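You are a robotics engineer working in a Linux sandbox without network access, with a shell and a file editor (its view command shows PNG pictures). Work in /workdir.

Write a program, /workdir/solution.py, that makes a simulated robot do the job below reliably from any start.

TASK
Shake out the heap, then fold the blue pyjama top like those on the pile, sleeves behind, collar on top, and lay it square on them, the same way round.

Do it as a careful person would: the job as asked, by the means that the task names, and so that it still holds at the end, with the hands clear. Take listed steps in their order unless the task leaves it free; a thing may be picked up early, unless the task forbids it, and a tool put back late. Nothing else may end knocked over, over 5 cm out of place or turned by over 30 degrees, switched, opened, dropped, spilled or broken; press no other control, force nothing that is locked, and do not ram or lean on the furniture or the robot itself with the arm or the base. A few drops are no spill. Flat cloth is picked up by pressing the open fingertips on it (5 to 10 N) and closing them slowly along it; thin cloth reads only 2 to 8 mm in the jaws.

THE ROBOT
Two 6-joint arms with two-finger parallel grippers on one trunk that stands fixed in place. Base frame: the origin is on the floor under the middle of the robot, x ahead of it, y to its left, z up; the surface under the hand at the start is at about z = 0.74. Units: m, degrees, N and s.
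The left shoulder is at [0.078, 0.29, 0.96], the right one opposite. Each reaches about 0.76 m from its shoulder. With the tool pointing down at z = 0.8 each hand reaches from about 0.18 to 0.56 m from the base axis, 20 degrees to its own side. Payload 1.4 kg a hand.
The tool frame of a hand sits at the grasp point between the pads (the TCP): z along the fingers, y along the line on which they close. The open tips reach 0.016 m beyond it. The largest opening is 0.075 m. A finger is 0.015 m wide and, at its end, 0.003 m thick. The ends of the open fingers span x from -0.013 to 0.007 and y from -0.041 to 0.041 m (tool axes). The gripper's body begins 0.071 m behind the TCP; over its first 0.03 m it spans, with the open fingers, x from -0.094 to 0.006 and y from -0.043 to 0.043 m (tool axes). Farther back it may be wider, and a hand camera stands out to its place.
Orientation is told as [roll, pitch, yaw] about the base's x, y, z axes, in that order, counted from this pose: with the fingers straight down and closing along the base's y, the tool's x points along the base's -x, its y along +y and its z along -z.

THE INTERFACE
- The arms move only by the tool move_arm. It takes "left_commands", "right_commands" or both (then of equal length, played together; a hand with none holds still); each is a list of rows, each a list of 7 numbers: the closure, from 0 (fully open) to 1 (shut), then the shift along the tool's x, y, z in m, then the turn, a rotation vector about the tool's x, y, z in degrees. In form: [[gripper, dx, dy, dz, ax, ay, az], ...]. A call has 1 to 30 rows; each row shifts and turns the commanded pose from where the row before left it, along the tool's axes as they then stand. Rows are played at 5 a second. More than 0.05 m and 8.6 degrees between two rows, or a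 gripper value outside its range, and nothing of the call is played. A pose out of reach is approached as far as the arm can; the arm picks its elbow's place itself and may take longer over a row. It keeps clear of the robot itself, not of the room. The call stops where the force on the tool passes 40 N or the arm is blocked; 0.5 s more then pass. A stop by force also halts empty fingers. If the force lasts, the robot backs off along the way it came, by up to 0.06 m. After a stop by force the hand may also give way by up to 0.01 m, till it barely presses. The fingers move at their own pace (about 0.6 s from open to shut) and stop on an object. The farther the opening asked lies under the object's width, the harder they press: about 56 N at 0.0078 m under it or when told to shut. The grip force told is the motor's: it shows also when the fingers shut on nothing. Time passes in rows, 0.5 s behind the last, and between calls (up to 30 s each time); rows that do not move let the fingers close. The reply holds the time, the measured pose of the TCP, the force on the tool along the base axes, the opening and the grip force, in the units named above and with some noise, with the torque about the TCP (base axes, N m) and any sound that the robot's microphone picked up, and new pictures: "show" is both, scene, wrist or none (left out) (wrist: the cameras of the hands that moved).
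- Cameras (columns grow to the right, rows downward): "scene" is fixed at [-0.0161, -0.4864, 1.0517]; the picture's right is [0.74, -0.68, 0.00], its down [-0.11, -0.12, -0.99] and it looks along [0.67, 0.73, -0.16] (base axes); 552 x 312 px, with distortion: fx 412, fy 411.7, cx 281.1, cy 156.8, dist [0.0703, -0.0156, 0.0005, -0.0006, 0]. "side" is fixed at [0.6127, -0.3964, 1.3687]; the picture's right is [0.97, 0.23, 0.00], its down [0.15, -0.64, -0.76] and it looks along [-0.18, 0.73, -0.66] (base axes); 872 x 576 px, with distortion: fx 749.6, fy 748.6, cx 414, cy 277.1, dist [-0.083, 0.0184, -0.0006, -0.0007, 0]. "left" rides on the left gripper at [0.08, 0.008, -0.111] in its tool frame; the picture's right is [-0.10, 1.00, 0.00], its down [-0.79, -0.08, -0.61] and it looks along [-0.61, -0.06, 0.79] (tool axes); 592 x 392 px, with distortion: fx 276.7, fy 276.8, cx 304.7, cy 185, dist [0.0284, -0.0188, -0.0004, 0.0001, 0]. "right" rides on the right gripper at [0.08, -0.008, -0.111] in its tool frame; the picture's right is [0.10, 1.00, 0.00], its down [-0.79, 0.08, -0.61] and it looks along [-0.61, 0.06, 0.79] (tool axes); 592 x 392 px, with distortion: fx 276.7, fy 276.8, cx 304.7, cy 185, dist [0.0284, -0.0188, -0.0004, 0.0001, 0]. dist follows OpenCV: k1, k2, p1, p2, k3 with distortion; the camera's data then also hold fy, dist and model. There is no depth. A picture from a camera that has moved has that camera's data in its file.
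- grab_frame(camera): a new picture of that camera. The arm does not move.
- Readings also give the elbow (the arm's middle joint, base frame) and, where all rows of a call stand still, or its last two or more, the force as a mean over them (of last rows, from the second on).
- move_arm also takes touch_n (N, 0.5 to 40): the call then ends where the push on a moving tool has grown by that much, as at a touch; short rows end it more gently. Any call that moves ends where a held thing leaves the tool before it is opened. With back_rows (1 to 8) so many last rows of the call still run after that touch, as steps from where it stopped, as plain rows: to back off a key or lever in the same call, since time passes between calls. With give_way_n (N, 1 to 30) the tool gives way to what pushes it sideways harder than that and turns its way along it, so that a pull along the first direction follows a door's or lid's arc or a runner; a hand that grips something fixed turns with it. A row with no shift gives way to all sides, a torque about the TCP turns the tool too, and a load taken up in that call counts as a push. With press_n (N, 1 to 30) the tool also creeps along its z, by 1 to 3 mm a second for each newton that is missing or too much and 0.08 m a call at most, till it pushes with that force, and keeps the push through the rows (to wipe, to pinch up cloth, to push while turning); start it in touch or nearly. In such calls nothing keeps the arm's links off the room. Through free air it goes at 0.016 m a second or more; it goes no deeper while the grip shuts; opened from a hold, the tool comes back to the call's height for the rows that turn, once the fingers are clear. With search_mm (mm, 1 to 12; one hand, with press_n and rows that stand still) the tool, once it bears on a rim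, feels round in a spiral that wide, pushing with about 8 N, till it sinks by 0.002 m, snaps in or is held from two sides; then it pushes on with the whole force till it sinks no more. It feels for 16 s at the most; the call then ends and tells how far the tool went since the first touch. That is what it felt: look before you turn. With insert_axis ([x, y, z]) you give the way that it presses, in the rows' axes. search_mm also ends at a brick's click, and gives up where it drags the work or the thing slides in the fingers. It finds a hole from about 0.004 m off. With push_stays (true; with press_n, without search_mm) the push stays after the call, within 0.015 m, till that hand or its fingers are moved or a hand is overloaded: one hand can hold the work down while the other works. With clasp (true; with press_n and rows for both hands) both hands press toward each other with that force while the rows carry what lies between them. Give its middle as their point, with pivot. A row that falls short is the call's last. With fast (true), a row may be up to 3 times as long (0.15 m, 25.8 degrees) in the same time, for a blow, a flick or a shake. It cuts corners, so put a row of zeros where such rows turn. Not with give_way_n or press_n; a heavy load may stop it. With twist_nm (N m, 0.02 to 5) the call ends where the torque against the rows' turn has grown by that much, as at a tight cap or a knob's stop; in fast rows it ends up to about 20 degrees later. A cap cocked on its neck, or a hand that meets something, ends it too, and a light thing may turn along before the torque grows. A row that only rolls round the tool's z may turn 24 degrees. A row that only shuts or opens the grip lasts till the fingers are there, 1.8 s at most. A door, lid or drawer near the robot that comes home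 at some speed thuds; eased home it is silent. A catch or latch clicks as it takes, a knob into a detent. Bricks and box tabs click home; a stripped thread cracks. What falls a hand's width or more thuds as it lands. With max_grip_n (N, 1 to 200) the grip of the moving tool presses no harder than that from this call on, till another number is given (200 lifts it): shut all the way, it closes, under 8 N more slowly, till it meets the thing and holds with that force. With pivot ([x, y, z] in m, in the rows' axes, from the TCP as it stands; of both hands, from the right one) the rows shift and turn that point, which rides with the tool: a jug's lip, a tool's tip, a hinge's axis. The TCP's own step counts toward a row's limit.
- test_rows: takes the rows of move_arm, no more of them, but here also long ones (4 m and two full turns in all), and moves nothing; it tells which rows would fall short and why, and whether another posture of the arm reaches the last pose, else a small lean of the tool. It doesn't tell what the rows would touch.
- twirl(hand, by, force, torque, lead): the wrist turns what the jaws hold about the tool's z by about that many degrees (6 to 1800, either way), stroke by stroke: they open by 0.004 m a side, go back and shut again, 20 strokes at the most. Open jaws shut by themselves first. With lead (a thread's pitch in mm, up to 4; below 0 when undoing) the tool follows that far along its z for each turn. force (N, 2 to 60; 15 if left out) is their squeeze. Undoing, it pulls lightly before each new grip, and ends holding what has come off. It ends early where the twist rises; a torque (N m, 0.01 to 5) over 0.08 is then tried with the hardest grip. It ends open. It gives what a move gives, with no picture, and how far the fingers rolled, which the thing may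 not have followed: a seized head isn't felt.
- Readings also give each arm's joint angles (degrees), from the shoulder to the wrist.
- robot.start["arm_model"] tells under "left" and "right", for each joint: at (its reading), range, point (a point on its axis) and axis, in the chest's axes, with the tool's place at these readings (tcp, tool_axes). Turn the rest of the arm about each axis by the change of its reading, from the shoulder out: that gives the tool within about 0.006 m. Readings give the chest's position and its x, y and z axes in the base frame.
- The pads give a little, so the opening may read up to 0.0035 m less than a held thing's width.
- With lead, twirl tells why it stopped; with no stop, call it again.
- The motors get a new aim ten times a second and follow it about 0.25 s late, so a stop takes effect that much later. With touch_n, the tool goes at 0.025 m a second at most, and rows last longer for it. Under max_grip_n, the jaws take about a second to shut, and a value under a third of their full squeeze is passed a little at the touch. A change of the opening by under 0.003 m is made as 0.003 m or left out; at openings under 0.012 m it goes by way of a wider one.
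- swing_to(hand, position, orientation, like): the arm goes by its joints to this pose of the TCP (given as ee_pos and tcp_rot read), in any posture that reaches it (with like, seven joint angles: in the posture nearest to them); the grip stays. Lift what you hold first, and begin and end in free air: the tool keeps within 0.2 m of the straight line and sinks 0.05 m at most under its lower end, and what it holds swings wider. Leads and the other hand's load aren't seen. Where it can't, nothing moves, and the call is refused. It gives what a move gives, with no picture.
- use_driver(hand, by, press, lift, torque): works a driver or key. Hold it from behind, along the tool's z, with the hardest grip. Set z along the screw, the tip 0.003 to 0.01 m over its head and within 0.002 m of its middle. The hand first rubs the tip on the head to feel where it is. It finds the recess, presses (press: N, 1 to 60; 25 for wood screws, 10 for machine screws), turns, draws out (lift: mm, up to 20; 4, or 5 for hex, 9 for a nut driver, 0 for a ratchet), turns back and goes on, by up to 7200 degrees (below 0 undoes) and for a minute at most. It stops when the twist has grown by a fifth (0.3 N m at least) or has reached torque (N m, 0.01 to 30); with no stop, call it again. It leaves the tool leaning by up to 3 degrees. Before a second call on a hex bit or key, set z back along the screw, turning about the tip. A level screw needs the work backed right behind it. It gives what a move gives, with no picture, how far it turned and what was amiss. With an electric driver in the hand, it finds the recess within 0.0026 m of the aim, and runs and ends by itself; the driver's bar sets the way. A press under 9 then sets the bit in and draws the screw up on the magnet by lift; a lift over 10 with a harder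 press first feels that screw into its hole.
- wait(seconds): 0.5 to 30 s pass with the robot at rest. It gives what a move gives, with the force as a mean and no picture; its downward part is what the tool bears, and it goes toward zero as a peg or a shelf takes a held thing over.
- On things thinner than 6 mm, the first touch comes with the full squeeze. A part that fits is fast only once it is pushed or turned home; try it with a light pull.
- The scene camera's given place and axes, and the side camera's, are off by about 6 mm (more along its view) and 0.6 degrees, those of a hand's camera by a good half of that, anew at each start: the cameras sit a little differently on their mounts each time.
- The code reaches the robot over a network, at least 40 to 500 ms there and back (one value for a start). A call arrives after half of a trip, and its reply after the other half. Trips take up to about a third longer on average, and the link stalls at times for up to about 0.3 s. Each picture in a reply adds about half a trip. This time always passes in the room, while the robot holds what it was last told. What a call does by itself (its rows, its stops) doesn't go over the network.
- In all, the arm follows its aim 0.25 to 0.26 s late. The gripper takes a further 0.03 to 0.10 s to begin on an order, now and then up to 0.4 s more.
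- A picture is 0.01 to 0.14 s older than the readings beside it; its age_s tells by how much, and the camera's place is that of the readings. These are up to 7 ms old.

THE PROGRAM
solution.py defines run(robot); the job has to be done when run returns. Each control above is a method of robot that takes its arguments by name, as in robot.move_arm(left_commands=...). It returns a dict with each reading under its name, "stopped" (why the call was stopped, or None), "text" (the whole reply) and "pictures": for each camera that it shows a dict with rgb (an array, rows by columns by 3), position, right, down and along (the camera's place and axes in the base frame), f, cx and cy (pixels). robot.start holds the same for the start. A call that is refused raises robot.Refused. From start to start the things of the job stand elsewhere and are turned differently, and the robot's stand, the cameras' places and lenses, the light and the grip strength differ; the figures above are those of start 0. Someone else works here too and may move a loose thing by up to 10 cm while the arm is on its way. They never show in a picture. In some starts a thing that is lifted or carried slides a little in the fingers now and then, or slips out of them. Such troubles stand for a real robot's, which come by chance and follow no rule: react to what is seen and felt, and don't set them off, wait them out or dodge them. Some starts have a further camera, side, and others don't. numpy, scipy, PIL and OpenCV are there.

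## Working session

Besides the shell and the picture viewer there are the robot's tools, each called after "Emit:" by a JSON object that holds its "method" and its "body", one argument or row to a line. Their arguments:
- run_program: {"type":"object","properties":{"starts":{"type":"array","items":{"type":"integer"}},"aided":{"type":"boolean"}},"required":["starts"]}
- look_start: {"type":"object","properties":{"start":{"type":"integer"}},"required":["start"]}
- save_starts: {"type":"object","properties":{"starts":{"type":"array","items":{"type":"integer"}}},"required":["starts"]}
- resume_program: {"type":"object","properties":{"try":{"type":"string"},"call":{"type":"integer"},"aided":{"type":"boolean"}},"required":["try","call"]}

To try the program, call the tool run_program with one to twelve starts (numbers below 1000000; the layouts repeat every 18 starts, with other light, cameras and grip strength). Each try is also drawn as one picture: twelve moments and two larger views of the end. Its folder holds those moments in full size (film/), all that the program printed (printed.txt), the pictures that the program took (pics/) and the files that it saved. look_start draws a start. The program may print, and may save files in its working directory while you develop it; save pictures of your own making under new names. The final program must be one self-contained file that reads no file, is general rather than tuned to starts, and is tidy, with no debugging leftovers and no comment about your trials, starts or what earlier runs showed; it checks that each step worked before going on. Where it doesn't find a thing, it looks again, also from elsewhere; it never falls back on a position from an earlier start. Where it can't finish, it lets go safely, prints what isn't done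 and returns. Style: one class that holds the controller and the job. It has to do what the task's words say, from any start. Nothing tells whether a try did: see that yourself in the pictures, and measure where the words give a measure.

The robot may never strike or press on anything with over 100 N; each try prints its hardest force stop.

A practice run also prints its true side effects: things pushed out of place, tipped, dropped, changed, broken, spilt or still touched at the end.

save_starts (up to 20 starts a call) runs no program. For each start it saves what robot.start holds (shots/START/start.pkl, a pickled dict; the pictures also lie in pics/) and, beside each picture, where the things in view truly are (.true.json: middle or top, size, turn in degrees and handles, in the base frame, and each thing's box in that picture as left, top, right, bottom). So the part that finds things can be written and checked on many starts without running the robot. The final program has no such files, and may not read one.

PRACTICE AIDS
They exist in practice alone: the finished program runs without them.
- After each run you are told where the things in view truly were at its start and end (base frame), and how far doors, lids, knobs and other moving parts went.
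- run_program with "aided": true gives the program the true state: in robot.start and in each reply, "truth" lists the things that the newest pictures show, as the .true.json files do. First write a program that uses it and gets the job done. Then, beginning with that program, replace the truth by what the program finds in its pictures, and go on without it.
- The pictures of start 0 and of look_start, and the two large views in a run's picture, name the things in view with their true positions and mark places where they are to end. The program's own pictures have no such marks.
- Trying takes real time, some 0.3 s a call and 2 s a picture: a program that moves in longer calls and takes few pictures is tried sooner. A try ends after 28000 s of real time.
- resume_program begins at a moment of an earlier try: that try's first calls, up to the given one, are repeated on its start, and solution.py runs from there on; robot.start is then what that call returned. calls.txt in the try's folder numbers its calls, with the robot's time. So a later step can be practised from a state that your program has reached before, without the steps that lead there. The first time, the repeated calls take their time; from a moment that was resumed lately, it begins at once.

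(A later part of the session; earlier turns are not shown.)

```bash
cd /workdir && cat src/b_ctrl.py
```

```text
class Folder:
    """Moves the arms, finds the things with the hand cameras, and does the job."""

    def __init__(self, robot):
        self.robot = robot
        self.reading = robot.start
        self.errors = {hand: 0 * ERROR_SPREAD for hand in HANDS}
        self.aim = {hand: self.measured(hand) for hand in HANDS}
        self.closure = {hand: float(np.clip(1 - self.opening(hand) / 0.075, 0, 1)) for hand in HANDS}
        self.holding = set()
        self.wall, self.left_wall, self.right_wall = 0.8, 0.39, -0.56
        self.pile = None

    # ------------------------------------------------------------ moving

    def read_tool(self, hand):
        axes = Rotation.from_euler('xyz', self.reading[hand + '_tcp_rot'], degrees=True).as_matrix() @ DOWN
        return self.reading[hand + '_ee_pos'] + TIP * axes[:, 2], axes

    def measured(self, hand):
        tip, axes = self.read_tool(hand)
        return pose_of(*displaced(tip, axes, self.errors[hand][:6] @ twists(hand, tip, axes)))

    def opening(self, hand):
        return self.reading[hand + '_grip_width']

    def rows(self, hand, poses, closures):
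        """The rows of move_arm that lead from the present aim through the poses."""
        poses = np.vstack([self.aim[hand], poses])
        tips, axes = poses[:, :3], axes_of(poses)
        tips, axes = displaced(tips, axes, -self.errors[hand][:6] @ twists(hand, tips, axes))
        shifts = np.einsum('nji,nj->ni', axes[:-1], np.diff(tips - TIP * axes[..., 2], axis=0))
        turns = Rotation.from_matrix(axes[:-1].transpose(0, 2, 1) @ axes[1:]).as_rotvec(degrees=True)
        return np.c_[np.clip(closures, 0, 1), shifts, turns].tolist()

    def spaced(self, ways, step, turn):
        """Poses from the present aims through the ways' poses, in step for both hands."""
        keys = np.array([np.vstack([self.aim[hand], way]) for hand, way in ways.items()])
        tracks = []
        for start, end in zip(keys.transpose(1, 0, 2), keys.transpose(1, 0, 2)[1:]):
            size = max(np.linalg.norm((end - start)[:, :3], axis=1).max() / step,
                       abs(end - start)[:, 3:].sum(1).max() / turn)
            tracks.extend(np.linspace(start, end, max(int(np.ceil(size)), 1) + 1)[1:])
        return dict(zip(ways, np.array(tracks).transpose(1, 0, 2)))

    def move(self, ways, closure=None, step=0.044, rest=0, **options):
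        """Go straight through the poses. Tells whether the hands got to the end."""
        tracks = self.spaced(ways, step, 8.5)
        count = len(next(iter(tracks.values())))
        closures = {}
        for hand, track in tracks.items():
            last = self.closure[hand] if closure is None or hand in self.holding else closure
            closures[hand] = np.r_[np.linspace(self.closure[hand], last, count + 1)[1:], [last] * rest]
            tracks[hand] = np.vstack([track] + [track[-1]] * rest)
        for first in range(0, count + rest, 30):
            part = slice(first, first + 30)
            commands = {hand + '_commands': self.rows(hand, track[part], closures[hand][part])
                        for hand, track in tracks.items()}
            self.reading = self.robot.move_arm(**commands, **options)
            cut_short = self.reading.get('stopped') or any('reach' in key for key in self.reading)
            for hand, track in tracks.items():
                self.aim[hand], self.closure[hand] = track[part][-1].copy(), closures[hand][part][-1]
                if cut_short:
                    self.aim[hand] = self.measured(hand)
                    if hand not in self.holding:
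                        self.closure[hand] = float(np.clip(1 - self.opening(hand) / 0.075, 0, 1))
                elif 'press_n' in options:
                    self.aim[hand][:3] = self.measured(hand)[:3] - [0, 0, 0.003]
            if cut_short:
                return False
        return True

    def stay(self, hands, rows, closure=None, **options):
        """Rows that keep the aim, while the fingers move or the tool presses."""
        return self.move({hand: [self.aim[hand]] * rows for hand in hands}, closure, **options)

    def strain(self, tracks):
        """For each pose, how far it goes beyond the arms' reach, into the room or toward the other arm."""
        balls, terms = {}, []
        for hand in HANDS:
            slack, balls[hand] = posture(hand, tracks.get(hand, self.aim[hand]), self.errors[hand][:6])
            if hand not in tracks:
                continue
            points = balls[hand]
            free = [box_distance(points - STAND_MIDDLE, STAND_HALF), points[..., 2] - TABLE, self.wall - points[..., 0],
                    self.left_wall - points[..., 1], points[..., 1] - self.right_wall]
            if self.pile is not None:
                u, v = cloth_coordinates(self.pile, points)
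                local = np.stack([u - (LENGTH + self.pile['crease']) / 2, v, points[..., 2] - TABLE], -1)
                free.append(box_distance(local, np.r_[PILE_HALF, PILE_TOP - TABLE]))
            free = np.stack([(distance - RADII).min(-1) for distance in free], -1)
            terms += [4 * np.maximum(5 - slack, 0), 2000 * np.maximum(0.016 - free, 0)]
        terms.append(1000 * np.maximum(0.04 - ball_gaps(balls['left'], balls['right']), 0))
        return np.concatenate(terms, -1)

    def eased(self, tracks, firmness, before=None):
        """The tracks with their angles changed as little and as smoothly as the arms' limits allow."""
        hands = list(tracks)
        wanted = np.hstack([tracks[hand][:, 3:] for hand in hands])
        count, width = wanted.shape
        steps = np.eye(count) - np.eye(count, k=-1)
        smooth = np.kron(np.vstack([0.3 * steps, (steps @ steps)[1:]]), np.eye(width))
        start = np.tile(np.hstack([(before or self.aim)[hand][3:] for hand in hands]), count)
        weights = np.hstack([np.broadcast_to(firmness, (count, 3))] * len(hands)).ravel()
        stiffness = smooth.T @ smooth + np.diag(weights ** 2)
        pull = smooth.T @ smooth @ start + weights ** 2 * wanted.ravel()

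        def turned(angles):
            parts = np.hsplit(angles.reshape(count, width), len(hands))
            return {hand: np.c_[tracks[hand][:, :3], part] for hand, part in zip(hands, parts)}

        def cost(angles):
            return (self.strain(turned(angles)) ** 2).sum() + angles @ stiffness @ angles - 2 * pull @ angles

        angles, damping = wanted.ravel().copy(), 0.01
        for _ in range(60):
            strain, now = self.strain(turned(angles)), cost(angles)
            slopes = np.stack([self.strain(turned(angles + np.tile(nudge, count))) - strain
                               for nudge in 0.05 * np.eye(width)], -1) / 0.05
            matrix = stiffness.copy()
            for row, slope in enumerate(slopes):
                block = slice(row * width, (row + 1) * width)
                matrix[block, block] += slope.T @ slope
            gradient = np.einsum('nkw,nk->nw', slopes, strain).ravel() + stiffness @ angles - pull
            for _ in range(8):
                trial = angles - np.clip(np.linalg.solve(matrix + damping * np.eye(len(angles)), gradient), -6, 6)
                gain = now - cost(trial)
                if gain > 0:
                    angles, damping = trial, damping / 4
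                    break
                damping = 5 * damping + 0.01
            if gain < 0.05:
                break
        return turned(angles)

    def follow(self, ways, closure=None, step=0.03, rest=0, exact=False, firmness=(0.4, 0.12, 0.1)):
        """Go through the poses with angles that suit the arms; with exact, the last angles are kept."""
        for _ in range(3):
            tracks = self.spaced(ways, step, 8.0)
            weights = np.tile(firmness, (len(next(iter(tracks.values()))), 1))
            if exact:
                weights[-1] = 100
            done = self.move(self.eased(tracks, weights), closure, rest=rest)
            if done or any(self.opening(hand) < 0.001 for hand in self.holding):
                return done
            missed = sum(np.linalg.norm(track[:, :3] - self.aim[hand][:3], axis=1) for hand, track in tracks.items())
            ways = {hand: track[min(missed.argmin() + 2, len(track) - 1):] for hand, track in tracks.items()}
        return False

    # ------------------------------------------------------------ seeing

    def view(self, hand, picture):
        """A picture with its camera's place and axes in the frame of the tool as it is read."""
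        tip, axes = self.read_tool(hand)
        return {'hand': hand, 'rgb': picture['rgb'], 'lens': lens_of(picture), 'tip': tip, 'axes': axes,
                'twists': twists(hand, tip, axes), 'place': axes.T @ (picture['position'] - tip),
                'frame': axes.T @ np.array([picture['right'], picture['down'], picture['along']], float).T}

    def snap(self, hands=HANDS):
        views = []
        for hand in hands:
            picture = self.robot.grab_frame(camera=hand)['pictures'][hand]
            views.append(self.view(hand, picture))
        return views

    @staticmethod
    def camera_of(view, errors):
        tip, axes = displaced(view['tip'], view['axes'], errors[:6] @ view['twists'])
        turn = Rotation.from_rotvec(errors[6:9]).as_matrix()
        return tip + axes @ (view['place'] + errors[9:]), axes @ turn @ view['frame']

    def on_plane(self, view, errors, directions, z):
        place, frame = self.camera_of(view, errors)
        sight = directions @ frame.T
        return place[:2] + sight[:, :2] * (z - place[2]) / np.minimum(sight[:, 2:], -0.05)

    def survey(self, views, colour, z, cell=0.005):
        """A map of the plane at height z: 1 where the colour is seen, -1 where it is not, 0 where hidden."""
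        grid = np.stack(np.meshgrid(np.arange(-0.2, 1.1, cell), np.arange(-1.0, 0.8, cell), indexing='ij'), -1)
        votes = np.zeros(grid.shape[:2], np.float32)
        for view in views:
            mask, hidden, _ = find_colour(view['rgb'], colour)
            place, frame = self.camera_of(view, self.errors[view['hand']])
            local = (np.dstack([grid, np.full(votes.shape, z)]) - place) @ frame
            near = np.hypot(local[..., 0], local[..., 1]) < 1.4 * local[..., 2]
            pixels = np.full(grid.shape, -1, np.float32)
            pixels[near] = cv2.projectPoints(local[near], np.zeros(3), np.zeros(3), *view['lens'])[0][:, 0]
            seen = np.where(mask, 1, np.where(hidden, 0, -0.7)).astype(np.float32)
            votes += cv2.remap(seen, pixels, None, cv2.INTER_NEAREST)
        return grid, np.sign(votes)

    def search(self, views, colour, top, headings, cell=0.005):
        """The outline at the places and headings where it covers the colour best, the best first."""
        grid, votes = self.survey(views, colour, top['z'], cell)
        middle_u = (LENGTH + max(top['crease'], 0)) / 2
        half = int((LENGTH - middle_u + 0.09) / cell)
        patch = (np.stack(np.mgrid[-half:half + 1, -half:half + 1], -1)) * cell
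        found = []
        for heading in headings:
            x, y = -middle_u * unit(heading)
            inside = outside_by({**top, 'x': x, 'y': y, 'heading': heading}, patch) < 0
            scores = cv2.matchTemplate(votes, inside.astype(np.float32), cv2.TM_CCORR)
            row, column = np.unravel_index(scores.argmax(), scores.shape)
            x, y = grid[row + half, column + half] + [x, y]
            found.append((scores[row, column], {**top, 'x': x, 'y': y, 'heading': float(heading)}))
        return [shape for _, shape in sorted(found, key=lambda pair: -pair[0])]

    def locate(self, views, colour, top, spread, turn, calibrate=False):
        """The best fit of the outline anywhere on the table, turned by up to turn degrees."""
        guesses = []
        for guess in self.search(views, colour, top, top['heading'] + np.arange(-turn, turn + 1, 10)):
            if all(abs(wrapped(guess['heading'] - other['heading'])) > 25 for other in guesses):
                guesses.append(guess)
        fits = [self.fit(views, colour, guess, spread, calibrate) for guess in guesses[:6]]
        return max(fits, key=lambda shape: shape['seen'] + shape['agrees'])

    def fit(self, views, colour, top, spread, calibrate=False, around=None):
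        """Fit the outline to the colour's edges. Spread names the values to fit and how far each may be off.

        With calibrate, the errors of the arms' readings are fitted too; with around, only
        edges near that point count. The result tells how much of the outline was seen, how much of the
        edge agrees, and how far any of it sticks out.
        """
        rays = []
        for view in views:
            edge = find_colour(view['rgb'], colour)[2]
            if len(edge) < 30:
                continue
            directions = np.c_[cv2.undistortPoints(edge[:, None], *view['lens'])[:, 0], np.ones(len(edge))]
            if around is not None:
                spots = self.on_plane(view, self.errors[view['hand']], directions, top['z'])
                directions = directions[np.linalg.norm(spots - around, axis=1) < 0.16]
            if len(directions) >= 30:
                rays.append((view, directions[::1 + len(directions) // 300]))
        if not rays:
            return {**top, 'seen': 0.0, 'agrees': 0.0, 'sticks_out': 0.0}
        spread = {'x': 0.05, 'y': 0.05, 'heading': 10.0, **spread}
        arms = np.tile(ERROR_SPREAD, 2 * calibrate)
        sigmas = np.r_[list(spread.values()), arms, [np.radians(0.3)] * 3 * len(rays)]

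        def unpack(guess):
            values, errors, wobbles = np.split(guess * sigmas, [len(spread), len(spread) + len(arms)])
            shape = {**top, **{name: top[name] + value for name, value in zip(spread, values)}}
            errors = dict(zip(HANDS, errors.reshape(2, -1))) if calibrate else self.errors
            edges = [self.on_plane(view, errors[view['hand']] + np.pad(wobble, (6, 3)), directions, shape['z'])
                     for (view, directions), wobble in zip(rays, wobbles.reshape(-1, 3))]
            return shape, errors, np.vstack(edges)

        def misfit(guess, tolerance):
            shape, _, edges = unpack(guess)
            distance = outside_by(shape, edges)
            return np.r_[300 * distance / np.sqrt(1 + (distance / tolerance) ** 2), guess]

        guess = np.zeros(len(sigmas))
        for tolerance in (0.04, 0.012, 0.004):
            guess = least_squares(misfit, guess, args=(tolerance,), max_nfev=15, ftol=1e-4).x
        shape, errors, edges = unpack(guess)
        distance = outside_by(shape, edges)
        shape['seen'] = np.mean(cKDTree(edges).query(rim_of(shape))[0] < 0.012)
        shape['agrees'] = np.mean(abs(distance) < 0.008)
        shape['sticks_out'] = np.percentile(distance, 98)
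        if calibrate:
            shape['errors'] = errors
        return shape
```

```bash
cd /workdir && cat src/c_job.py && cat dev/f3.py && cat src/z_debug.py && cat mk.sh
```

```text
    def look_from(self, poses):
        self.follow(poses, closure=1, step=0.044, rest=2)
        return self.snap()

    def look_over(self, near, y, yaw=0.0):
        """Both cameras look over the table from the line x = near on, at either side of y."""
        y = np.clip(y, -0.15, 0.12)
        return self.look_from({hand: [max(near + 0.03, 0.22), y + side * 0.17, 0.99, yaw, -5, 0]
                               for hand, side in SIDES.items()})

    def look_over_pile(self, middle, shift=0.0, yaw=0.0):
        """Both cameras look at that place on the right, the left one from as near as it comfortably gets."""
        x, y = middle[0], max(middle[1] + shift, self.right_wall + 0.12)
        return self.look_from({'left': [np.clip(x - 0.1, 0.3, 0.36), max(y + 0.27, -0.13), 0.96, -35, 0, -25],
                               'right': [max(x - 0.07, 0.27), y, 1.0, yaw, -12, 0]})

    def calibrate(self):
        """Find the top lying open, and from many views of it how the arms differ from their readings."""
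        views = [self.view(hand, self.robot.start['pictures'][hand]) for hand in HANDS]
        top = self.locate(views, 'blue', outline(), {'scale': 0.003}, 180, calibrate=True)
        for shift in (0, 0.06, -0.06):
            x, y = middle_of(top) if top['agrees'] > 0.7 else (0.42, 0.0)
            self.wall = x + LENGTH / 2
            views += self.look_over_pile([x, y + shift - 0.4])
            views += self.look_over(x - LENGTH / 2, y + shift)
            views += self.look_from({hand: [x, y + side * 0.17, 0.92, 90, tilt, 0]
                                     for (hand, side), tilt in zip(SIDES.items(), (0, -5))})
            top = self.locate(views, 'blue', outline(), {'scale': 0.003}, 180, calibrate=True)
            if top['seen'] > 0.8 and top['agrees'] > 0.85:
                self.errors = top.pop('errors')
                self.aim = {hand: self.measured(hand) for hand in HANDS}
                self.wall = rim_of(top)[:, 0].max()
                return top, views
            views = []
        raise RuntimeError('the blue top was not found lying open')

    def find_top(self, expected, spread, seen=0.7, agrees=0.8):
        """Look for the blue top on the table, from further places too until its outline is clear."""
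        views = []
        for shift, yaw in ((0, 0), (0.08, -25), (-0.08, 25)):
            near = np.clip(rim_of(expected)[:, 0].min(), 0.17, 0.36)
            views += self.look_over(near, middle_of(expected)[1] + shift, yaw)
            top = self.locate(views, 'blue', expected, spread, 30)
            if top['seen'] > seen and top['agrees'] > agrees:
                break
        return top

    def find_pile(self, expected, turn=20):
        """Look for the top of the pile, from further places too until its outline is clear."""
        views, middle = [], middle_of(expected)
        for shift, yaw in ((0, 0), (0.08, -25), (-0.04, 15)):
            views += self.look_over_pile(middle, shift, yaw)
            found = self.locate(views, 'green', {**expected, 'scale': 1.0}, {'scale': 0.015}, turn)
            if found['seen'] > 0.7 and found['agrees'] > 0.75 and abs(found['scale'] - 1) < 0.06:
                self.pile = found
                return found
            middle = middle_of(found) if found['agrees'] > 0.6 else middle
        raise RuntimeError('the pile was not found')

    # ------------------------------------------------------------ handling cloth

    def pinch_poses(self, wanted):
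        """The poses with level fingertips that are nearest to the wanted ones and within the arms' limits."""
        turns, tilts = (grid.ravel() for grid in np.meshgrid(np.arange(-40, 41, 4), np.arange(-44, 47, 2)))
        poses = dict(wanted)
        for hand in list(wanted) * len(wanted):
            trials = np.c_[np.tile(wanted[hand][:3], (len(turns), 1)), wanted[hand][3] + turns, tilts, 0 * tilts]
            cost = 0.06 * turns ** 2 + 0.01 * (tilts - wanted[hand][4]) ** 2
            for height in (0, 0.04):
                tracks = {**{other: np.tile(pose, (len(turns), 1)) for other, pose in poses.items()}, hand: trials}
                cost = cost + (self.strain({name: track + height * UP for name, track in tracks.items()}) ** 2).sum(-1)
            poses[hand] = trials[cost.argmin()]
        return poses

    def pinch(self, top, places, yaw, opening=PINCH_OPENING, press=7):
        """Pinch the cloth at the places {hand: (u, v, tilt)} of the outline. Returns (u, v) of where it is held."""
        spots = self.pinch_poses({hand: np.r_[point_on(top, u, v), top['z'] - 0.003, yaw, tilt, 0]
                                  for hand, (u, v, tilt) in places.items()})
        self.follow({hand: spot + 0.06 * UP for hand, spot in spots.items()}, 1 - opening / 0.075, 0.04, 2, exact=True)
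        seen = {}
        for view in self.snap():
            hand = view['hand']
            near = self.fit([view], 'blue', top, {'x': 0.004, 'y': 0.004, 'heading': 0.5}, around=spots[hand][:2])
            seen[hand] = near if near['agrees'] > 0.8 else top
            spots[hand][:2] = point_on(seen[hand], *places[hand][:2])
        self.move({hand: spot + 0.018 * UP for hand, spot in spots.items()}, step=0.02, rest=2)
        self.aim = {hand: self.measured(hand) for hand in HANDS}
        self.move({hand: spot + np.r_[-0.015 * axes_of(spot)[:2, 2], 0.008, 0, 0, 0] for hand, spot in spots.items()}, rest=1)
        self.stay(HANDS, 6, press_n=press)
        for rows in (5, 3, 3):
            if self.stay(HANDS, rows, closure=1, rest=1, press_n=press):
                break
        self.holding = {hand for hand in HANDS if 0.001 < self.opening(hand) < 0.02}
        if len(self.holding) < 2:
            raise RuntimeError('a pinch did not take')
        return {hand: cloth_coordinates(seen[hand], self.measured(hand)) for hand in HANDS}

    def carry(self, ways, step=0.025, rest=0):
        self.follow(ways, step=step, rest=rest)
        if any(self.opening(hand) < 0.001 for hand in HANDS):
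            raise RuntimeError('the top slipped from a hand')

    def held_fold(self):
        """Middle and direction of the line from the right hand to the left, and its length."""
        left, right = (self.measured(hand)[:2] for hand in HANDS)
        return (left + right) / 2, heading_of(left - right), np.linalg.norm(left - right)

    @staticmethod
    def spanned(span, middle, height, direction, turn, tilts, leans):
        """Poses for both hands, a span apart along the direction, and turned against it by so much."""
        return {hand: np.r_[middle + side * span / 2 * unit(direction), height, direction + turn, tilt, lean]
                for (hand, side), tilt, lean in zip(SIDES.items(), tilts, leans)}

    def carry_through(self, *keys, **options):
        self.carry({hand: [key[hand] for key in keys] for hand in HANDS}, **options)

    def trim(self):
        """Take the arms' sag out of the aims that follow."""
        for hand in HANDS:
            self.aim[hand][:3] = self.measured(hand)[:3]

    def release(self, outward):
        """Open, and draw the fingers off outward so that the pleats fall flat."""
        self.holding.clear()
        self.stay(HANDS, 1, closure=0.45, rest=2)
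        self.follow({hand: [self.aim[hand] + np.r_[0.03 * outward, height, 0, 0, 0] for height in (0.03, 0.11)]
                     for hand in HANDS}, step=0.02)

    # ------------------------------------------------------------ moving the pile

    @staticmethod
    def moved(pile, middle, heading):
        turned = {**pile, 'heading': heading}
        x, y = middle - middle_of(turned) + [pile['x'], pile['y']]
        return {**turned, 'x': x, 'y': y}

    @staticmethod
    def on_pile(pile, ahead, left):
        return middle_of(pile) + np.multiply.outer(ahead, unit(pile['heading'])) + np.multiply.outer(left, unit(pile['heading'] + 90))

    def place_in_reach(self, pile):
        """The pile moved just so far that the left hand reaches over all of it."""
        middle = middle_of(pile)
        for distance in np.arange(0, 0.4, 0.01):
            heading = pile['heading'] - np.clip(130 * distance, 0, max(pile['heading'] + 18, 0))
            across = (heading + pile['heading']) / 2 + 90
            way = heading_of([np.clip(middle[0], 0.38, min(self.wall - 0.25, 0.44)) - middle[0], distance])
            goal = self.moved(pile, middle + distance * unit(np.clip(way, across - 22, across + 22)), heading)
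            if np.linalg.norm(self.on_pile(goal, -0.093, -HALF_WIDTH) - SHOULDER['left'][:2]) < REACH:
                break
        return goal

    def push_pile(self, goal, back_tilt=-10):
        """Slide the pile with the right fingertips, from the spot on its side that also turns it as wanted."""
        pile, turn = self.pile, goal['heading'] - self.pile['heading']
        side = np.sign((middle_of(goal) - middle_of(pile)) @ unit(pile['heading'] + 90))
        spots = np.linspace(-0.06, 0.06, 49)
        starts, ends = (self.on_pile(shape, spots, -side * PILE_HALF[1]) for shape in (pile, goal))
        levers, ways = (starts + ends - middle_of(pile) - middle_of(goal)) / 2, ends - starts
        turns = (levers[:, 0] * ways[:, 1] - levers[:, 1] * ways[:, 0]) / (0.08 ** 2 + dot(levers, levers))
        best = abs(np.degrees(turns) - turn).argmin()
        clear = -side * unit(pile['heading'] + 90)
        if side > 0:
            angles, gap, firm = (pile['heading'], np.clip(200 * (starts[best, 0] - 0.32), 0, 38), -6), 0.027, (0.4, 0.05, 0.6)
        else:
            angles, gap, firm = (pile['heading'] + 75, back_tilt, 0), 0.045, (0.2, 0.6, 0.05)

        def pose(point, gap, height):
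            return np.r_[point + gap * clear, TABLE + height, angles]

        self.follow({'right': pose(starts[best], gap, 0.13)}, closure=1, step=0.044, firmness=firm)
        self.pile = None
        self.follow({'right': pose(starts[best], gap, 0.025)}, step=0.02, rest=1, firmness=firm)
        self.aim['right'][:3] = self.measured('right')[:3]
        self.move(self.eased(self.spaced({'right': [pose(starts[best], gap - 0.01, 0.013), pose(ends[best], 0.004, 0.013)]}, 0.012, 8), firm), rest=1)
        end = self.aim['right'][:2]
        self.follow({'right': [pose(end, 0.02, 0.02), pose(end, gap, 0.14)]}, firmness=firm)
        self.pile = goal

    # ------------------------------------------------------------ the job

    def shake_and_fold_across(self, top, grip=CREASE_GRIP):
        """Lift the top by its crease, shake it, and lay it down, collar to the right, on its hem half."""
        self.pinch(top, {'left': (CREASE, grip, 14), 'right': (CREASE, -grip, 0)}, top['heading'] + 90)
        middle, direction, span = self.held_fold()
        span, tilts = span + 0.004, [self.measured(hand)[4] for hand in HANDS]
        self.carry_through(self.spanned(span, middle, TABLE + 0.04, direction, 0, tilts, (0, 0)),
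                           self.spanned(span, middle - [0.03, 0], 1.02, direction, 0, tilts, (-10, -10)))
        hang = dict(self.aim)
        self.move({hand: [hang[hand] + [0.035, 0, -0.02, 0, 0, 0], hang[hand]] * 3 for hand in HANDS}, step=0.046, rest=4)
        heading, middle = -78, np.array([np.clip(self.wall - 0.26, 0.405, 0.42), 0.02])

        def key(way, height, leans):
            return self.spanned(span, middle + way * unit(heading), TABLE + height, heading + 90, 0, tilts, leans)

        self.carry_through(key(0.13, 0.245, (-45, -10)), rest=4)
        self.trim()
        self.carry_through(key(0.125, 0.212, (-45, -10)), key(-0.02, 0.083, (-33, -17)), step=0.015)
        self.trim()
        self.carry_through(key(-0.075, 0.028, (-27, -20)), key(PLEAT - 0.115, 0.02, (-25, -20)), step=0.015)
        self.release(-unit(heading))
        return self.moved(outline(z=TABLE + 0.005, crease=CREASE - 0.003, hem=2 * CREASE - 0.01), middle, heading)

    def fold_sides_onto_pile(self, top, keys=None, **pinching):
        """Lift the top by its left fold line and lay it on the pile, to the right and back, sleeves underneath."""
        held = self.pinch(top, {'left': (SIDE_GRIPS['left'], HALF_WIDTH, 20), 'right': (SIDE_GRIPS['right'], HALF_WIDTH, -6)},
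                          top['heading'], **pinching)
        middle, direction, span = self.held_fold()
        tilts = [self.measured(hand)[4] for hand in HANDS]
        along = (held['left'][0] + held['right'][0] - LENGTH - CREASE) / 2
        span, heading = span + 0.004, self.pile['heading']

        def key(left, height, skew=0):
            high = max(height - 0.08, 0) / 0.24
            return self.spanned(span, self.on_pile(self.pile, along, left), PILE_TOP + height, heading + 180 + skew, -180,
                                (tilts[0] + 8 * high, tilts[1] + 8 + 16 * high), (-50, 22 * high))

        self.carry_through(self.spanned(span, middle, TABLE + 0.04, direction, -180, tilts, (0, 0)),
                           self.spanned(span, middle - [0.05, 0], 0.98, direction, -180, tilts, (-10, 0)),
                           self.spanned(span, np.array([0.42, middle[1] - 0.04]), 1.11, direction + 15, -180,
                                        (tilts[0] + 8, tilts[1] + 8), (-20, 15)))
        K = keys or KEYS
        self.carry_through(key(*K[0]), rest=4)
        self.trim()
        self.carry_through(*(key(*k) for k in K[1]), step=0.02)
        self.trim()
        self.carry_through(*(key(*k) for k in K[2]), step=0.015, rest=2)
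        self.carry_through(*(key(*k) for k in K[3]), step=0.015)
        self.trim()
        self.carry_through(*(key(*k) for k in K[4]), step=0.015)
        self.release(unit(heading + 90))

    def do_job(self):
        pass


KEYS = [(0.13, 0.335), [(0.11, 0.325), (-0.04, 0.215)], [(-0.089, 0.178)], [(0.03, 0.05)], [(0.05, 0.032), (0.076, 0.024)]]


def run(robot):
    try:
        Folder(robot).do_job()
    except RuntimeError as problem:
        print('Not done:', problem)
def variant(s):
    f = list(s.robot.start['left_ee_pos']); return VAR.get(tuple(f), {})
def tell(s, tag, cams=('side', 'scene')):
    s.n += 1; s.shot(tag, cams)
    if s.dry: return
    T = s.thing('blue')
    if T: print('  TELL', s.n, tag, T.get('own_corners'), 'neck', T.get('neck'), 'top', T.get('top_z'), 'corners', T.get('corners'))
    for c in ('green', 'red'):
        T = s.thing(c)
        if T: print('     ', c, T['centre'], T['yaw'] + 90)
def see_laid(s):
    return s.locate(s.look_over_pile(middle_of(s.pile)), 'blue', {**s.pile, 'z': PILE_TOP + 0.012, 'scale': 1.0}, {'left': 0.01, 'right': 0.01, 'crease': 0.02}, 10)
def main(s):
    V = variant(s); print('VARIANT', V)
    top, views = s.calibrate()
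    first = s.locate(views, 'green', folded(), {'scale': 0.015}, 40)
    s.pile = first; s.right_wall = rim_of(first)[:, 1].min() - 0.07
    top = s.shake_and_fold_across(top, V.get('grip', 0.14))
    home = s.find_pile(first, 40); tell(s, 'crossed')
    for i in range(3):
        goal = s.place_in_reach(s.pile); d = np.linalg.norm(middle_of(goal) - middle_of(s.pile)); print('GOAL', middle_of(goal), goal['heading'], d)
        if d < 0.025: break
        s.pushed = 1; s.push_pile(goal); s.find_pile(goal); tell(s, 'pushed')
    top = s.find_top(top, {'scale': 0.005, 'crease': 0.02, 'hem': 0.02}, 0.5, 0.5)
    s.fold_sides_onto_pile(top, V.get('keys'), **V.get('pinch', {}))
    laid = see_laid(s); tell(s, 'laid')
    for i in range(2):
        if np.linalg.norm(middle_of(home) - middle_of(s.pile)) < 0.025: break
        s.push_pile(home, V.get('back', -10)); laid = see_laid(s)
        if not s.dry: s.pile = s.moved(s.pile, middle_of(laid), laid['heading'])
        tell(s, 'back')


# ================= DEV ONLY =================
import pickle, time, sys
np.set_printoptions(precision=3, suppress=True, linewidth=200)
def brief(t):
    return ' '.join(f"{k}={t[k]:.3f}" for k in t if k != 'errors' and t[k] not in (1.0, -1.0, 0.0))
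class Dev(Folder):
    def __init__(s, robot):
        super().__init__(robot); s.log = []; s.n = 0; s.truth = robot.start.get('truth'); s.dry = type(robot).__name__ == 'Fake'; s.film = False
    def who(s):
        f = sys._getframe(2); out = []
        while f and len(out) < 4:
            if f.f_code.co_name not in ('move', 'follow', 'stay', 'look_from', 'run', 'do_job', 'main', '<module>', 'pinch_') and f.f_code.co_filename == __file__: out.append(f.f_code.co_name)
            f = f.f_back
        return out
    def shot(s, tag, cams=('side',)):
        if s.dry: return
        for c in cams:
            try: r = s.robot.grab_frame(camera=c)
            except s.robot.Refused: continue
            if r.get('truth'): s.truth = r['truth']
            if c in r['pictures']: cv2.imwrite(f'v_{s.n:03d}_{tag}_{c}.jpg', r['pictures'][c]['rgb'][:, :, ::-1])
    def thing(s, n):
        return next((t for t in s.truth or [] if n in t['name']), None)
    def move(s, ways, closure=None, step=0.044, rest=0, **o):
        tr = s.spaced(ways, step, 8.5); st = s.strain(tr); who = s.who(); s.n += 1
        ok = super().move(ways, closure, step, rest, **o)
        out = f"#{s.n} {s.reading['time_s']:.0f}s {who[0][:8] if who else ''} n{len(st)}"
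        if st.max() > 14: out += f" STRAIN {st.max():.0f}@{np.unravel_index(st.argmax(), st.shape)}".replace('np.int64', '')
        for h in ways:
            m = s.measured(h); out += f" |{h[0]} {m[:3]} {m[3:].round()} e{((m - s.aim[h])[:3] * 1000).round()} F{s.reading[h + '_wrist_force'][2]:.0f} w{s.opening(h) * 1000:.1f}"
            if 'press_n' in o: out += f" T{axes_of(m)[:, 0] @ s.reading[h + '_wrist_torque']:.2f} lean{m[5]:.1f}"
        if not ok: out += f" STOP {s.reading.get('stopped')} {[(k, s.reading[k]) for k in s.reading if 'reach' in k]}"
        print(out)
        if who and (who[0] in ('carry', 'release', 'push_pile', 'shake_and_fold_across') or (who[0] == 'pinch' and closure == 1)):
            s.shot(who[0][:7], ('side', 'scene') if who[0] == 'carry' else ('side',))
            T = s.thing('blue')
            if T and who[0] == 'carry': print('      hem', T.get('own_corners', [])[:2], 'slv', T.get('own_corners', [])[2:], 'neck', T.get('neck'))
        return ok
    def snap(s, hands=HANDS):
        if s.dry: return [{'hand': h} for h in hands]
        V = super().snap(hands); s.log.append(('views', s.n, V, s.errors))
        for v in V: cv2.imwrite(f"v_{s.n:03d}_look_{v['hand']}.jpg", v['rgb'][:, :, ::-1])
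        return V
    def fit(s, views, colour, top, spread, calibrate=False, around=None):
        if s.dry: return {**top, 'seen': 1, 'agrees': 1, 'sticks_out': 0}
        t = super().fit(views, colour, top, spread, calibrate, around)
        if around is not None:
            uv = cloth_coordinates(top, around); print(f"   near {views[0]['hand']} d{((point_on(t, *uv) - around) * 1000).round(1)} agrees {t['agrees']:.2f}")
        return t
    def locate(s, views, colour, top, spread, turn, calibrate=False):
        if s.dry: return s.robot.locate(s, colour, top, calibrate)
        t = super().locate(views, colour, top, spread, turn, calibrate); s.log.append(('locate', s.n, colour, t, top))
        print('  SEE', colour, brief(t), 'mid', middle_of(t), *([np.degrees(v[:6]).round(1) for v in t['errors'].values()] if calibrate and 'errors' in t else []))
        if s.truth is not None:
            s.shot('see'); T = s.thing(colour)
            if T: print('  TRUE', *(f'{k}={T[k]}' for k in ('centre', 'yaw', 'neck') if k in T), T.get('own_corners', '')[:2], 'neck seen', point_on(t, 0.434, 0))
        return t
def run(robot):
    b = Dev(robot); t = time.time(); out = sys.stdout
    if not b.dry: sys.stdout = open('log.txt', 'w', buffering=1)
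    try: (main if 'main' in globals() else Dev.do_job)(b)
    except RuntimeError as problem: print('Not done:', problem, file=out)
    finally:
        sys.stdout = out
        b.shot('end', ('side', 'scene')); pickle.dump(b.log, open('log.pkl', 'wb')); print('real', round(time.time() - t))
#!/bin/bash
# mk.sh final | mk.sh dev [extra.py]
cd /workdir
if [ "$1" = final ]; then cat src/a_head.py src/b_ctrl.py src/c_job.py > solution.py
else shift; cat src/a_head.py src/b_ctrl.py src/c_job.py src/z_debug.py "$@" > solution.py; fi
python3 -m py_compile solution.py
```

```bash
cd /workdir && cat tools/dry.py tools/top.py tools/cross.py tools/ang.py tools/zoom.py tmp/cr.py; ls runs | tail -15; ls runs/018_start11 | head -80
```

```text
import sys,pickle,json,glob,importlib.util,os,numpy as np
from scipy.spatial.transform import Rotation as Rot
sp=importlib.util.spec_from_file_location('sol','/workdir/solution.py'); S=importlib.util.module_from_spec(sp); sp.loader.exec_module(S)
R0=np.diag([-1.,1,-1])
class Fake:
    class Refused(Exception): pass
    def __init__(s,n):
        s.start=pickle.load(open(f'/workdir/shots/{n}/start.pkl','rb')); th={}
        for f in glob.glob(f'/workdir/shots/{n if n else 18}/pics/*.true.json'):
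            for t in json.load(open(f))['things']: th[t['name']]=t
        s.th=th; s.r=dict(s.start); s.dry=True
        s.p={h:(np.array(s.r[h+'_ee_pos']),Rot.from_euler('xyz',s.r[h+'_tcp_rot'],degrees=True).as_matrix()@R0) for h in S.HANDS}
        T=th['blue pyjama top']; s.walls=(T['centre'][0]+0.232,T['centre'][1]+0.46,T['centre'][1]-0.69); s.worst=[1,1,1]
    def locate(s,b,colour,top,cal):
        q=dict(seen=1,agrees=1,sticks_out=0)
        if cal:
            T=s.th['blue pyjama top']; oc=np.array(T['own_corners'])[:,:2]; o=(oc[0]+oc[1])/2
            return S.outline(x=o[0],y=o[1],heading=S.heading_of(T['neck'][:2]-o),errors={h:np.zeros(12) for h in S.HANDS},**q)
        if colour=='green' and not getattr(b,'pushed',0):
            G=s.th['folded green pyjama top']; a=G['yaw']+90; x,y=G['centre'][:2]-0.3415*S.unit(a); return {**top,'x':x,'y':y,'heading':a,**q}
        return {**top,**q}
    def move_arm(s,**k):
        s.r=dict(s.r); s.r['pictures']={}
        for h in S.HANDS:
            rows=k.get(h+'_commands') or []; p,R=s.p[h]; assert len(rows)<=30
            for r in rows:
                m=3 if k.get('fast') else 1
                assert np.linalg.norm(r[1:4])<=0.05*m and np.linalg.norm(r[4:])<=8.6*m,r
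                p=p+R@r[1:4]; R=R@Rot.from_rotvec(r[4:],degrees=True).as_matrix(); s.r[h+'_grip_width']=max(0.075*(1-r[0]),0.004)
                B=S.posture(h,S.pose_of(p+S.TIP*R[:,2],R),np.zeros(6))[1]; ok=B[:,0]>s.walls[0]-0.55
                c=[(s.walls[0]-B[:,0]-S.RADII).min(),(s.walls[1]-B[:,1]-S.RADII)[ok].min(),(B[:,1]-s.walls[2]-S.RADII)[ok].min()]; s.worst=np.minimum(s.worst,c)
            s.p[h]=(p,R); s.r[h+'_ee_pos']=p.tolist(); s.r[h+'_tcp_rot']=Rot.from_matrix(R@R0).as_euler('xyz',degrees=True).tolist()
        s.r['time_s']+=0.9+0.2*max(len(k.get(h+'_commands') or []) for h in S.HANDS); return s.r
    def wait(s,seconds): return s.r
os.chdir('/workdir/tmp')
for n in sys.argv[1:]:
    print('=====',n); f=Fake(int(n)); S.run(f); print('WALLS far/left/right',f.worst,'time %.0f'%f.r['time_s'])
# top.py 'runs-glob' [which: laid|last] : rectified views of the result, with the true green rectangle
import sys,re,glob,pickle,cv2,numpy as np
sys.path.insert(0,'/workdir'); import solution as S
from solution import *
which=sys.argv[2] if len(sys.argv)>2 else 'laid'; ims=[]; N=400; c=0.00085
for run in [r for g in sys.argv[1].split(',') for r in sorted(glob.glob('/workdir/runs/'+g),key=lambda r:int(r.split('start')[1]))]:
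    L=pickle.load(open(run+'/log.pkl','rb')); txt=open(run+'/log.txt').read().split('\n')
    idx=[i for i,e in enumerate(L) if e[0]=='locate' and e[2]=='blue' and e[3]['z']>0.77]
    if not idx: print(run,'none'); continue
    i=idx[0] if which=='laid' else idx[-1]; e=[x for x in L[:i] if x[0]=='views'][-1]; v=[v for v in e[2] if v['hand']=='right'][0]
    P=[x for x in L[:idx[0]] if x[0]=='locate' and x[2]=='green'][-1][3]
    if which!='laid': P=L[i][3]
    m,h=middle_of(P),P['heading']
    a,l=np.meshgrid((N/2-np.arange(N))*c,(N/2-np.arange(N))*c,indexing='ij'); g=m+a[...,None]*unit(h)+l[...,None]*unit(h+90)
    pl,fr=Folder.camera_of(v,e[3]['right']); loc=(np.dstack([g,np.full((N,N),0.792)])-pl)@fr
    px=cv2.projectPoints(loc.reshape(-1,3),np.zeros(3),np.zeros(3),*v['lens'])[0].reshape(N,N,2).astype(np.float32)
    im=cv2.remap(v['rgb'][:,:,::-1].copy(),px,None,cv2.INTER_CUBIC)
    cv2.rectangle(im,(int(N/2-.0945/c),int(N/2-.1145/c)),(int(N/2+.0945/c),int(N/2+.1145/c)),(0,0,255),1)
    cv2.putText(im,run.split('/')[-1],(4,16),0,0.5,(0,255,255),1); ims.append(im)
ims+=[0*ims[0]]*(-len(ims)%4); cv2.imwrite('/workdir/tmp/a.png',np.vstack([np.hstack(ims[i:i+4]) for i in range(0,len(ims),4)]))
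# cross.py 'runs-glob' : rectified views of the cross-folded top with fit and second pinch
import sys,re,glob,pickle,cv2,numpy as np
sys.path.insert(0,'/workdir'); import solution as S
from solution import *
ims=[]; W,H=600,340; c=0.001
for run in [r for g in sys.argv[1].split(',') for r in sorted(glob.glob('/workdir/runs/'+g),key=lambda r:int(r.split('start')[1]))]:
    L=pickle.load(open(run+'/log.pkl','rb')); txt=open(run+'/log.txt').read().split('\n')
    idx=[i for i,e in enumerate(L) if e[0]=='locate' and e[2]=='blue' and 0.744<e[3]['z']<0.77]
    if not idx: continue
    i=idx[-1]; e=[x for x in L[:i] if x[0]=='views'][-1]; P=L[i][3]; m,h=middle_of(P),P['heading']
    a,l=np.meshgrid((H/2-np.arange(H))*c,(W/2-np.arange(W))*c,indexing='ij'); g=m+a[...,None]*unit(h)+l[...,None]*unit(h+90)
    acc=np.zeros((H,W,3)); wt=np.zeros((H,W))
    for v in e[2]:
        pl,fr=Folder.camera_of(v,e[3][v['hand']]); loc=(np.dstack([g,np.full((H,W),0.746)])-pl)@fr
        px=cv2.projectPoints(loc.reshape(-1,3),np.zeros(3),np.zeros(3),*v['lens'])[0].reshape(H,W,2).astype(np.float32)
        im=cv2.remap(v['rgb'][:,:,::-1].copy(),px,None,cv2.INTER_CUBIC); w=cv2.remap((~find_colour(v['rgb'],'blue')[1]|find_colour(v['rgb'],'blue')[0]).astype(np.float32)+0.01,px,None,cv2.INTER_LINEAR)/np.linalg.norm(loc,axis=2)**8
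        acc+=im*w[...,None]; wt+=w
    im=(acc/(wt[...,None]+1e-9)).astype(np.uint8); pix=lambda p:(int(W/2-(p-m)@unit(h+90)/c),int(H/2-(p-m)@unit(h)/c))
    for p in rim_of(P): cv2.circle(im,pix(p),1,(0,0,255),-1)
    for vv in (0.089,-0.089): cv2.line(im,pix(point_on(P,0.2,vv)),pix(point_on(P,0.46,vv)),(0,255,0),1)
    pin=[l for l in txt if re.search(r' pinch n.* w[0-9]\.[0-9] T',l)][-1]; out=''
    for hh in 'lr':
        p=np.array(re.search(r'\|'+hh+r' \[([^]]*)\]',pin).group(1).split(),float); cv2.circle(im,pix(p[:2]),4,(0,255,255),-1); out+=' %s u%.3f v%.3f'%(hh,*cloth_coordinates(P,p))
    print(run.split('/')[-1],out,'crease %.3f hem %.3f'%(P['crease'],P['hem']),'seen %.2f agr %.2f'%(P['seen'],P['agrees']),[l.strip() for l in txt if 'near' in l][-2:],re.findall(r'w([0-9.]+)',pin))
    cv2.putText(im,run.split('/')[-1],(4,16),0,0.5,(0,255,255),1); ims.append(im)
ims+=[0*ims[0]]*(-len(ims)%3); cv2.imwrite('/workdir/tmp/a.png',np.vstack([np.hstack(ims[i:i+3]) for i in range(0,len(ims),3)]))
import sys,re,glob,numpy as np
sys.path.insert(0,'/workdir'); from solution import *
for run in [r for g in sys.argv[1].split(',') for r in sorted(glob.glob('/workdir/runs/'+g),key=lambda r:int(r.split('start')[1]))]:
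    txt=[l for l in open(run+'/log.txt') if l.startswith('#') and '|l' in l and '|r' in l]
    k=max(i for i,l in enumerate(txt) if ' pinch n6' in l); out=''; ref=None
    for l in [txt[k-2]]+txt[k:]:
        if 'release' in l: break
        P=[np.array((m[0]+' '+m[1]).split(),float) for m in re.findall(r'\|[lr] \[([^]]*)\] \[([^]]*)\]',l)]
        d=P[1][:3]-P[0][:3]; e=d/np.linalg.norm(d); t=[np.degrees(np.arctan2(axes_of(p)[:,2]@e,-axes_of(p)[:,0]@e)) for p in P]; y=[np.degrees(np.arcsin(axes_of(p)[:,1]@e)) for p in P]
        out+=' | %3.0f %2.0f/%3.0f %3.0f/%3.0f'%(np.linalg.norm(d)*1000,t[0],y[0],t[1],y[1])
    print(run.split('start')[1].ljust(4),out)
import cv2,numpy as np,sys,glob,re,os
def crop(f,size):
    im=cv2.imread(f); b=im.astype(int); m=((b[...,0]-b[...,2])>25).astype(np.uint8); m=cv2.erode(m,np.ones((3,3)))
    ys,xs=np.nonzero(m)
    if len(xs)<200: return None
    cx,cy=(xs.min()+xs.max())//2,(ys.min()+ys.max())//2; r=max(np.ptp(xs),np.ptp(ys))//2+25
    p=cv2.copyMakeBorder(im,r,r,r,r,cv2.BORDER_CONSTANT); c=cv2.resize(p[cy:cy+2*r,cx:cx+2*r],(size,size),interpolation=cv2.INTER_CUBIC)
    cv2.putText(c,f.split('runs/')[1].replace('_start','s').replace('/v_',' ')[:-4],(4,16),0,0.5,(0,255,255),1); return c
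os.chdir('/workdir')
fs=[f for r in sys.argv[1].split(',') for f in sorted(glob.glob(f'runs/{r}/v_*')) if re.search(sys.argv[2],os.path.basename(f))]
cols,size=int(sys.argv[3]),int(sys.argv[4]); ims=[c for c in (crop(f,size) for f in fs) if c is not None]
ims+=[np.zeros((size,size,3),np.uint8)]*(-len(ims)%cols)
cv2.imwrite(sys.argv[5] if len(sys.argv)>5 else 'tmp/a.png',np.vstack([np.hstack(ims[i:i+cols]) for i in range(0,len(ims),cols)]))
import sys,re,glob,pickle,cv2,numpy as np
sys.path.insert(0,'/workdir'); import solution as S
from solution import *
np.set_printoptions(precision=1,suppress=True,linewidth=220)
b=Folder.__new__(Folder)
def mism(views,top,spots):
    grid,votes=b.survey(views,'blue',top['z']); near=np.min([np.linalg.norm(grid-s,axis=-1) for s in spots],0)<0.2
    d=outside_by(top,grid[near]); v=votes[near]; return (np.sum((d>0.015)&(v>0))+np.sum((d<-0.015)&(v<0)))/max(np.sum((d<0)&(v!=0)),1)
for run in sorted(glob.glob('/workdir/runs/018_*'),key=lambda r:int(r.split('start')[1])):
    L=pickle.load(open(run+'/log.pkl','rb')); txt=open(run+'/log.txt').read().split('\n')
    i=[i for i,e in enumerate(L) if e[0]=='locate' and e[2]=='blue' and 0.744<e[3]['z']<0.77][-1]; e=[x for x in L[:i] if x[0]=='views'][-1]; P=L[i][3]; b.errors=e[3]
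    k=[j for j,l in enumerate(txt) if 'SEE blue' in l and 'z=0.745' in l][-1]; neck=np.array(eval(re.search(r'neck=(\[[^]]*\])',txt[k+1]).group(1)))[:2]
    k=[j for j,l in enumerate(txt) if 'SEE blue' in l and 'z=0.743' in l][-1]; n0=np.array(eval(re.search(r'neck=(\[[^]]*\])',txt[k+1]).group(1)))[:2]; j0=[i for i,x in enumerate(L) if x[0]=='locate' and x[2]=='blue' and x[3]['z']<0.744][-1]; T0=L[j0][3]; bias=point_on(T0,0.434,0)-n0
    Q=b.locate(e[2],'blue',{**L[i][4],'left':0.24,'right':0.24,'left_slant':-0.135,'right_slant':-0.135},{'scale':0.003,'crease':0.02,'hem':0.02,'left':0.02,'right':0.02,'left_slant':0.1,'right_slant':0.1},30)
    nv=L[i+1][2]; sp=[point_on(Q,u,0.089) for u in (0.24,0.39)]; nv0=[x for x in L[j0:] if x[0]=='views'][0][2]; sp0=[point_on(T0,0.22,v) for v in (0.14,-0.14)]
    print(run.split('start')[1].ljust(4),'bias',bias*1000,'old',(point_on(P,0.434,0)-neck)*1000,'%.1f'%P['heading'],'new',(point_on(Q,0.434,0)-neck)*1000,'%.1f'%Q['heading'],' '.join('%s %.3f'%(k,Q[k]) for k in ('crease','hem','left','right','seen','agrees','sticks_out')),
      'mism',np.array([mism(nv,{**Q,'x':Q['x']+dx,'y':Q['y']+dy},sp) for dx,dy in ((0,0),(.03,0),(-.03,0),(0,.03),(0,-.03))])*100,np.array([mism(nv0,{**T0,'x':T0['x']+dx,'y':T0['y']+dy},sp0) for dx,dy in ((0,0),(.03,0),(-.03,0),(0,.03))])*100)
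016_start14
016_start9
017_start0
018_start10
018_start1002
018_start11
018_start13
018_start14
018_start17
018_start18
018_start19
018_start20
018_start23
018_start24
018_start9
calls.txt
film
film.png
log.pkl
log.txt
pics
printed.txt
solution.py
v_000_see_side.jpg
v_001_look_left.jpg
v_001_look_right.jpg
v_002_look_left.jpg
v_002_look_right.jpg
v_003_look_left.jpg
v_003_look_right.jpg
v_003_see_side.jpg
v_004_look_left.jpg
v_004_look_right.jpg
v_008_pinch_side.jpg
v_009_carry_scene.jpg
v_009_carry_side.jpg
v_010_shake_a_side.jpg
v_011_carry_scene.jpg
v_011_carry_side.jpg
v_012_carry_scene.jpg
v_012_carry_side.jpg
v_013_carry_scene.jpg
v_013_carry_side.jpg
v_014_release_side.jpg
v_015_release_side.jpg
v_016_look_left.jpg
v_016_look_right.jpg
v_016_see_side.jpg
v_017_crossed_scene.jpg
v_017_crossed_side.jpg
v_018_push_pi_side.jpg
v_019_push_pi_side.jpg
v_020_push_pi_side.jpg
v_021_push_pi_side.jpg
v_022_look_left.jpg
v_022_look_right.jpg
v_022_see_side.jpg
v_023_pushed_scene.jpg
v_023_pushed_side.jpg
v_024_look_left.jpg
v_024_look_right.jpg
v_024_see_side.jpg
v_025_look_left.jpg
v_025_look_right.jpg
v_029_pinch_side.jpg
v_030_carry_scene.jpg
v_030_carry_side.jpg
v_031_carry_scene.jpg
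v_031_carry_side.jpg
v_032_carry_scene.jpg
v_032_carry_side.jpg
v_033_carry_scene.jpg
v_033_carry_side.jpg
v_034_carry_scene.jpg
v_034_carry_side.jpg
v_035_carry_scene.jpg
v_035_carry_side.jpg
v_036_release_side.jpg
v_037_release_side.jpg
v_038_look_left.jpg
v_038_look_right.jpg
v_038_see_side.jpg
v_039_laid_scene.jpg
v_039_laid_side.jpg
v_040_push_pi_side.jpg
v_041_push_pi_side.jpg
v_042_push_pi_side.jpg
v_043_push_pi_side.jpg
v_044_look_left.jpg
v_044_look_right.jpg
v_044_see_side.jpg
v_045_back_scene.jpg
v_045_back_side.jpg
v_046_push_pi_side.jpg
v_047_push_pi_side.jpg
```

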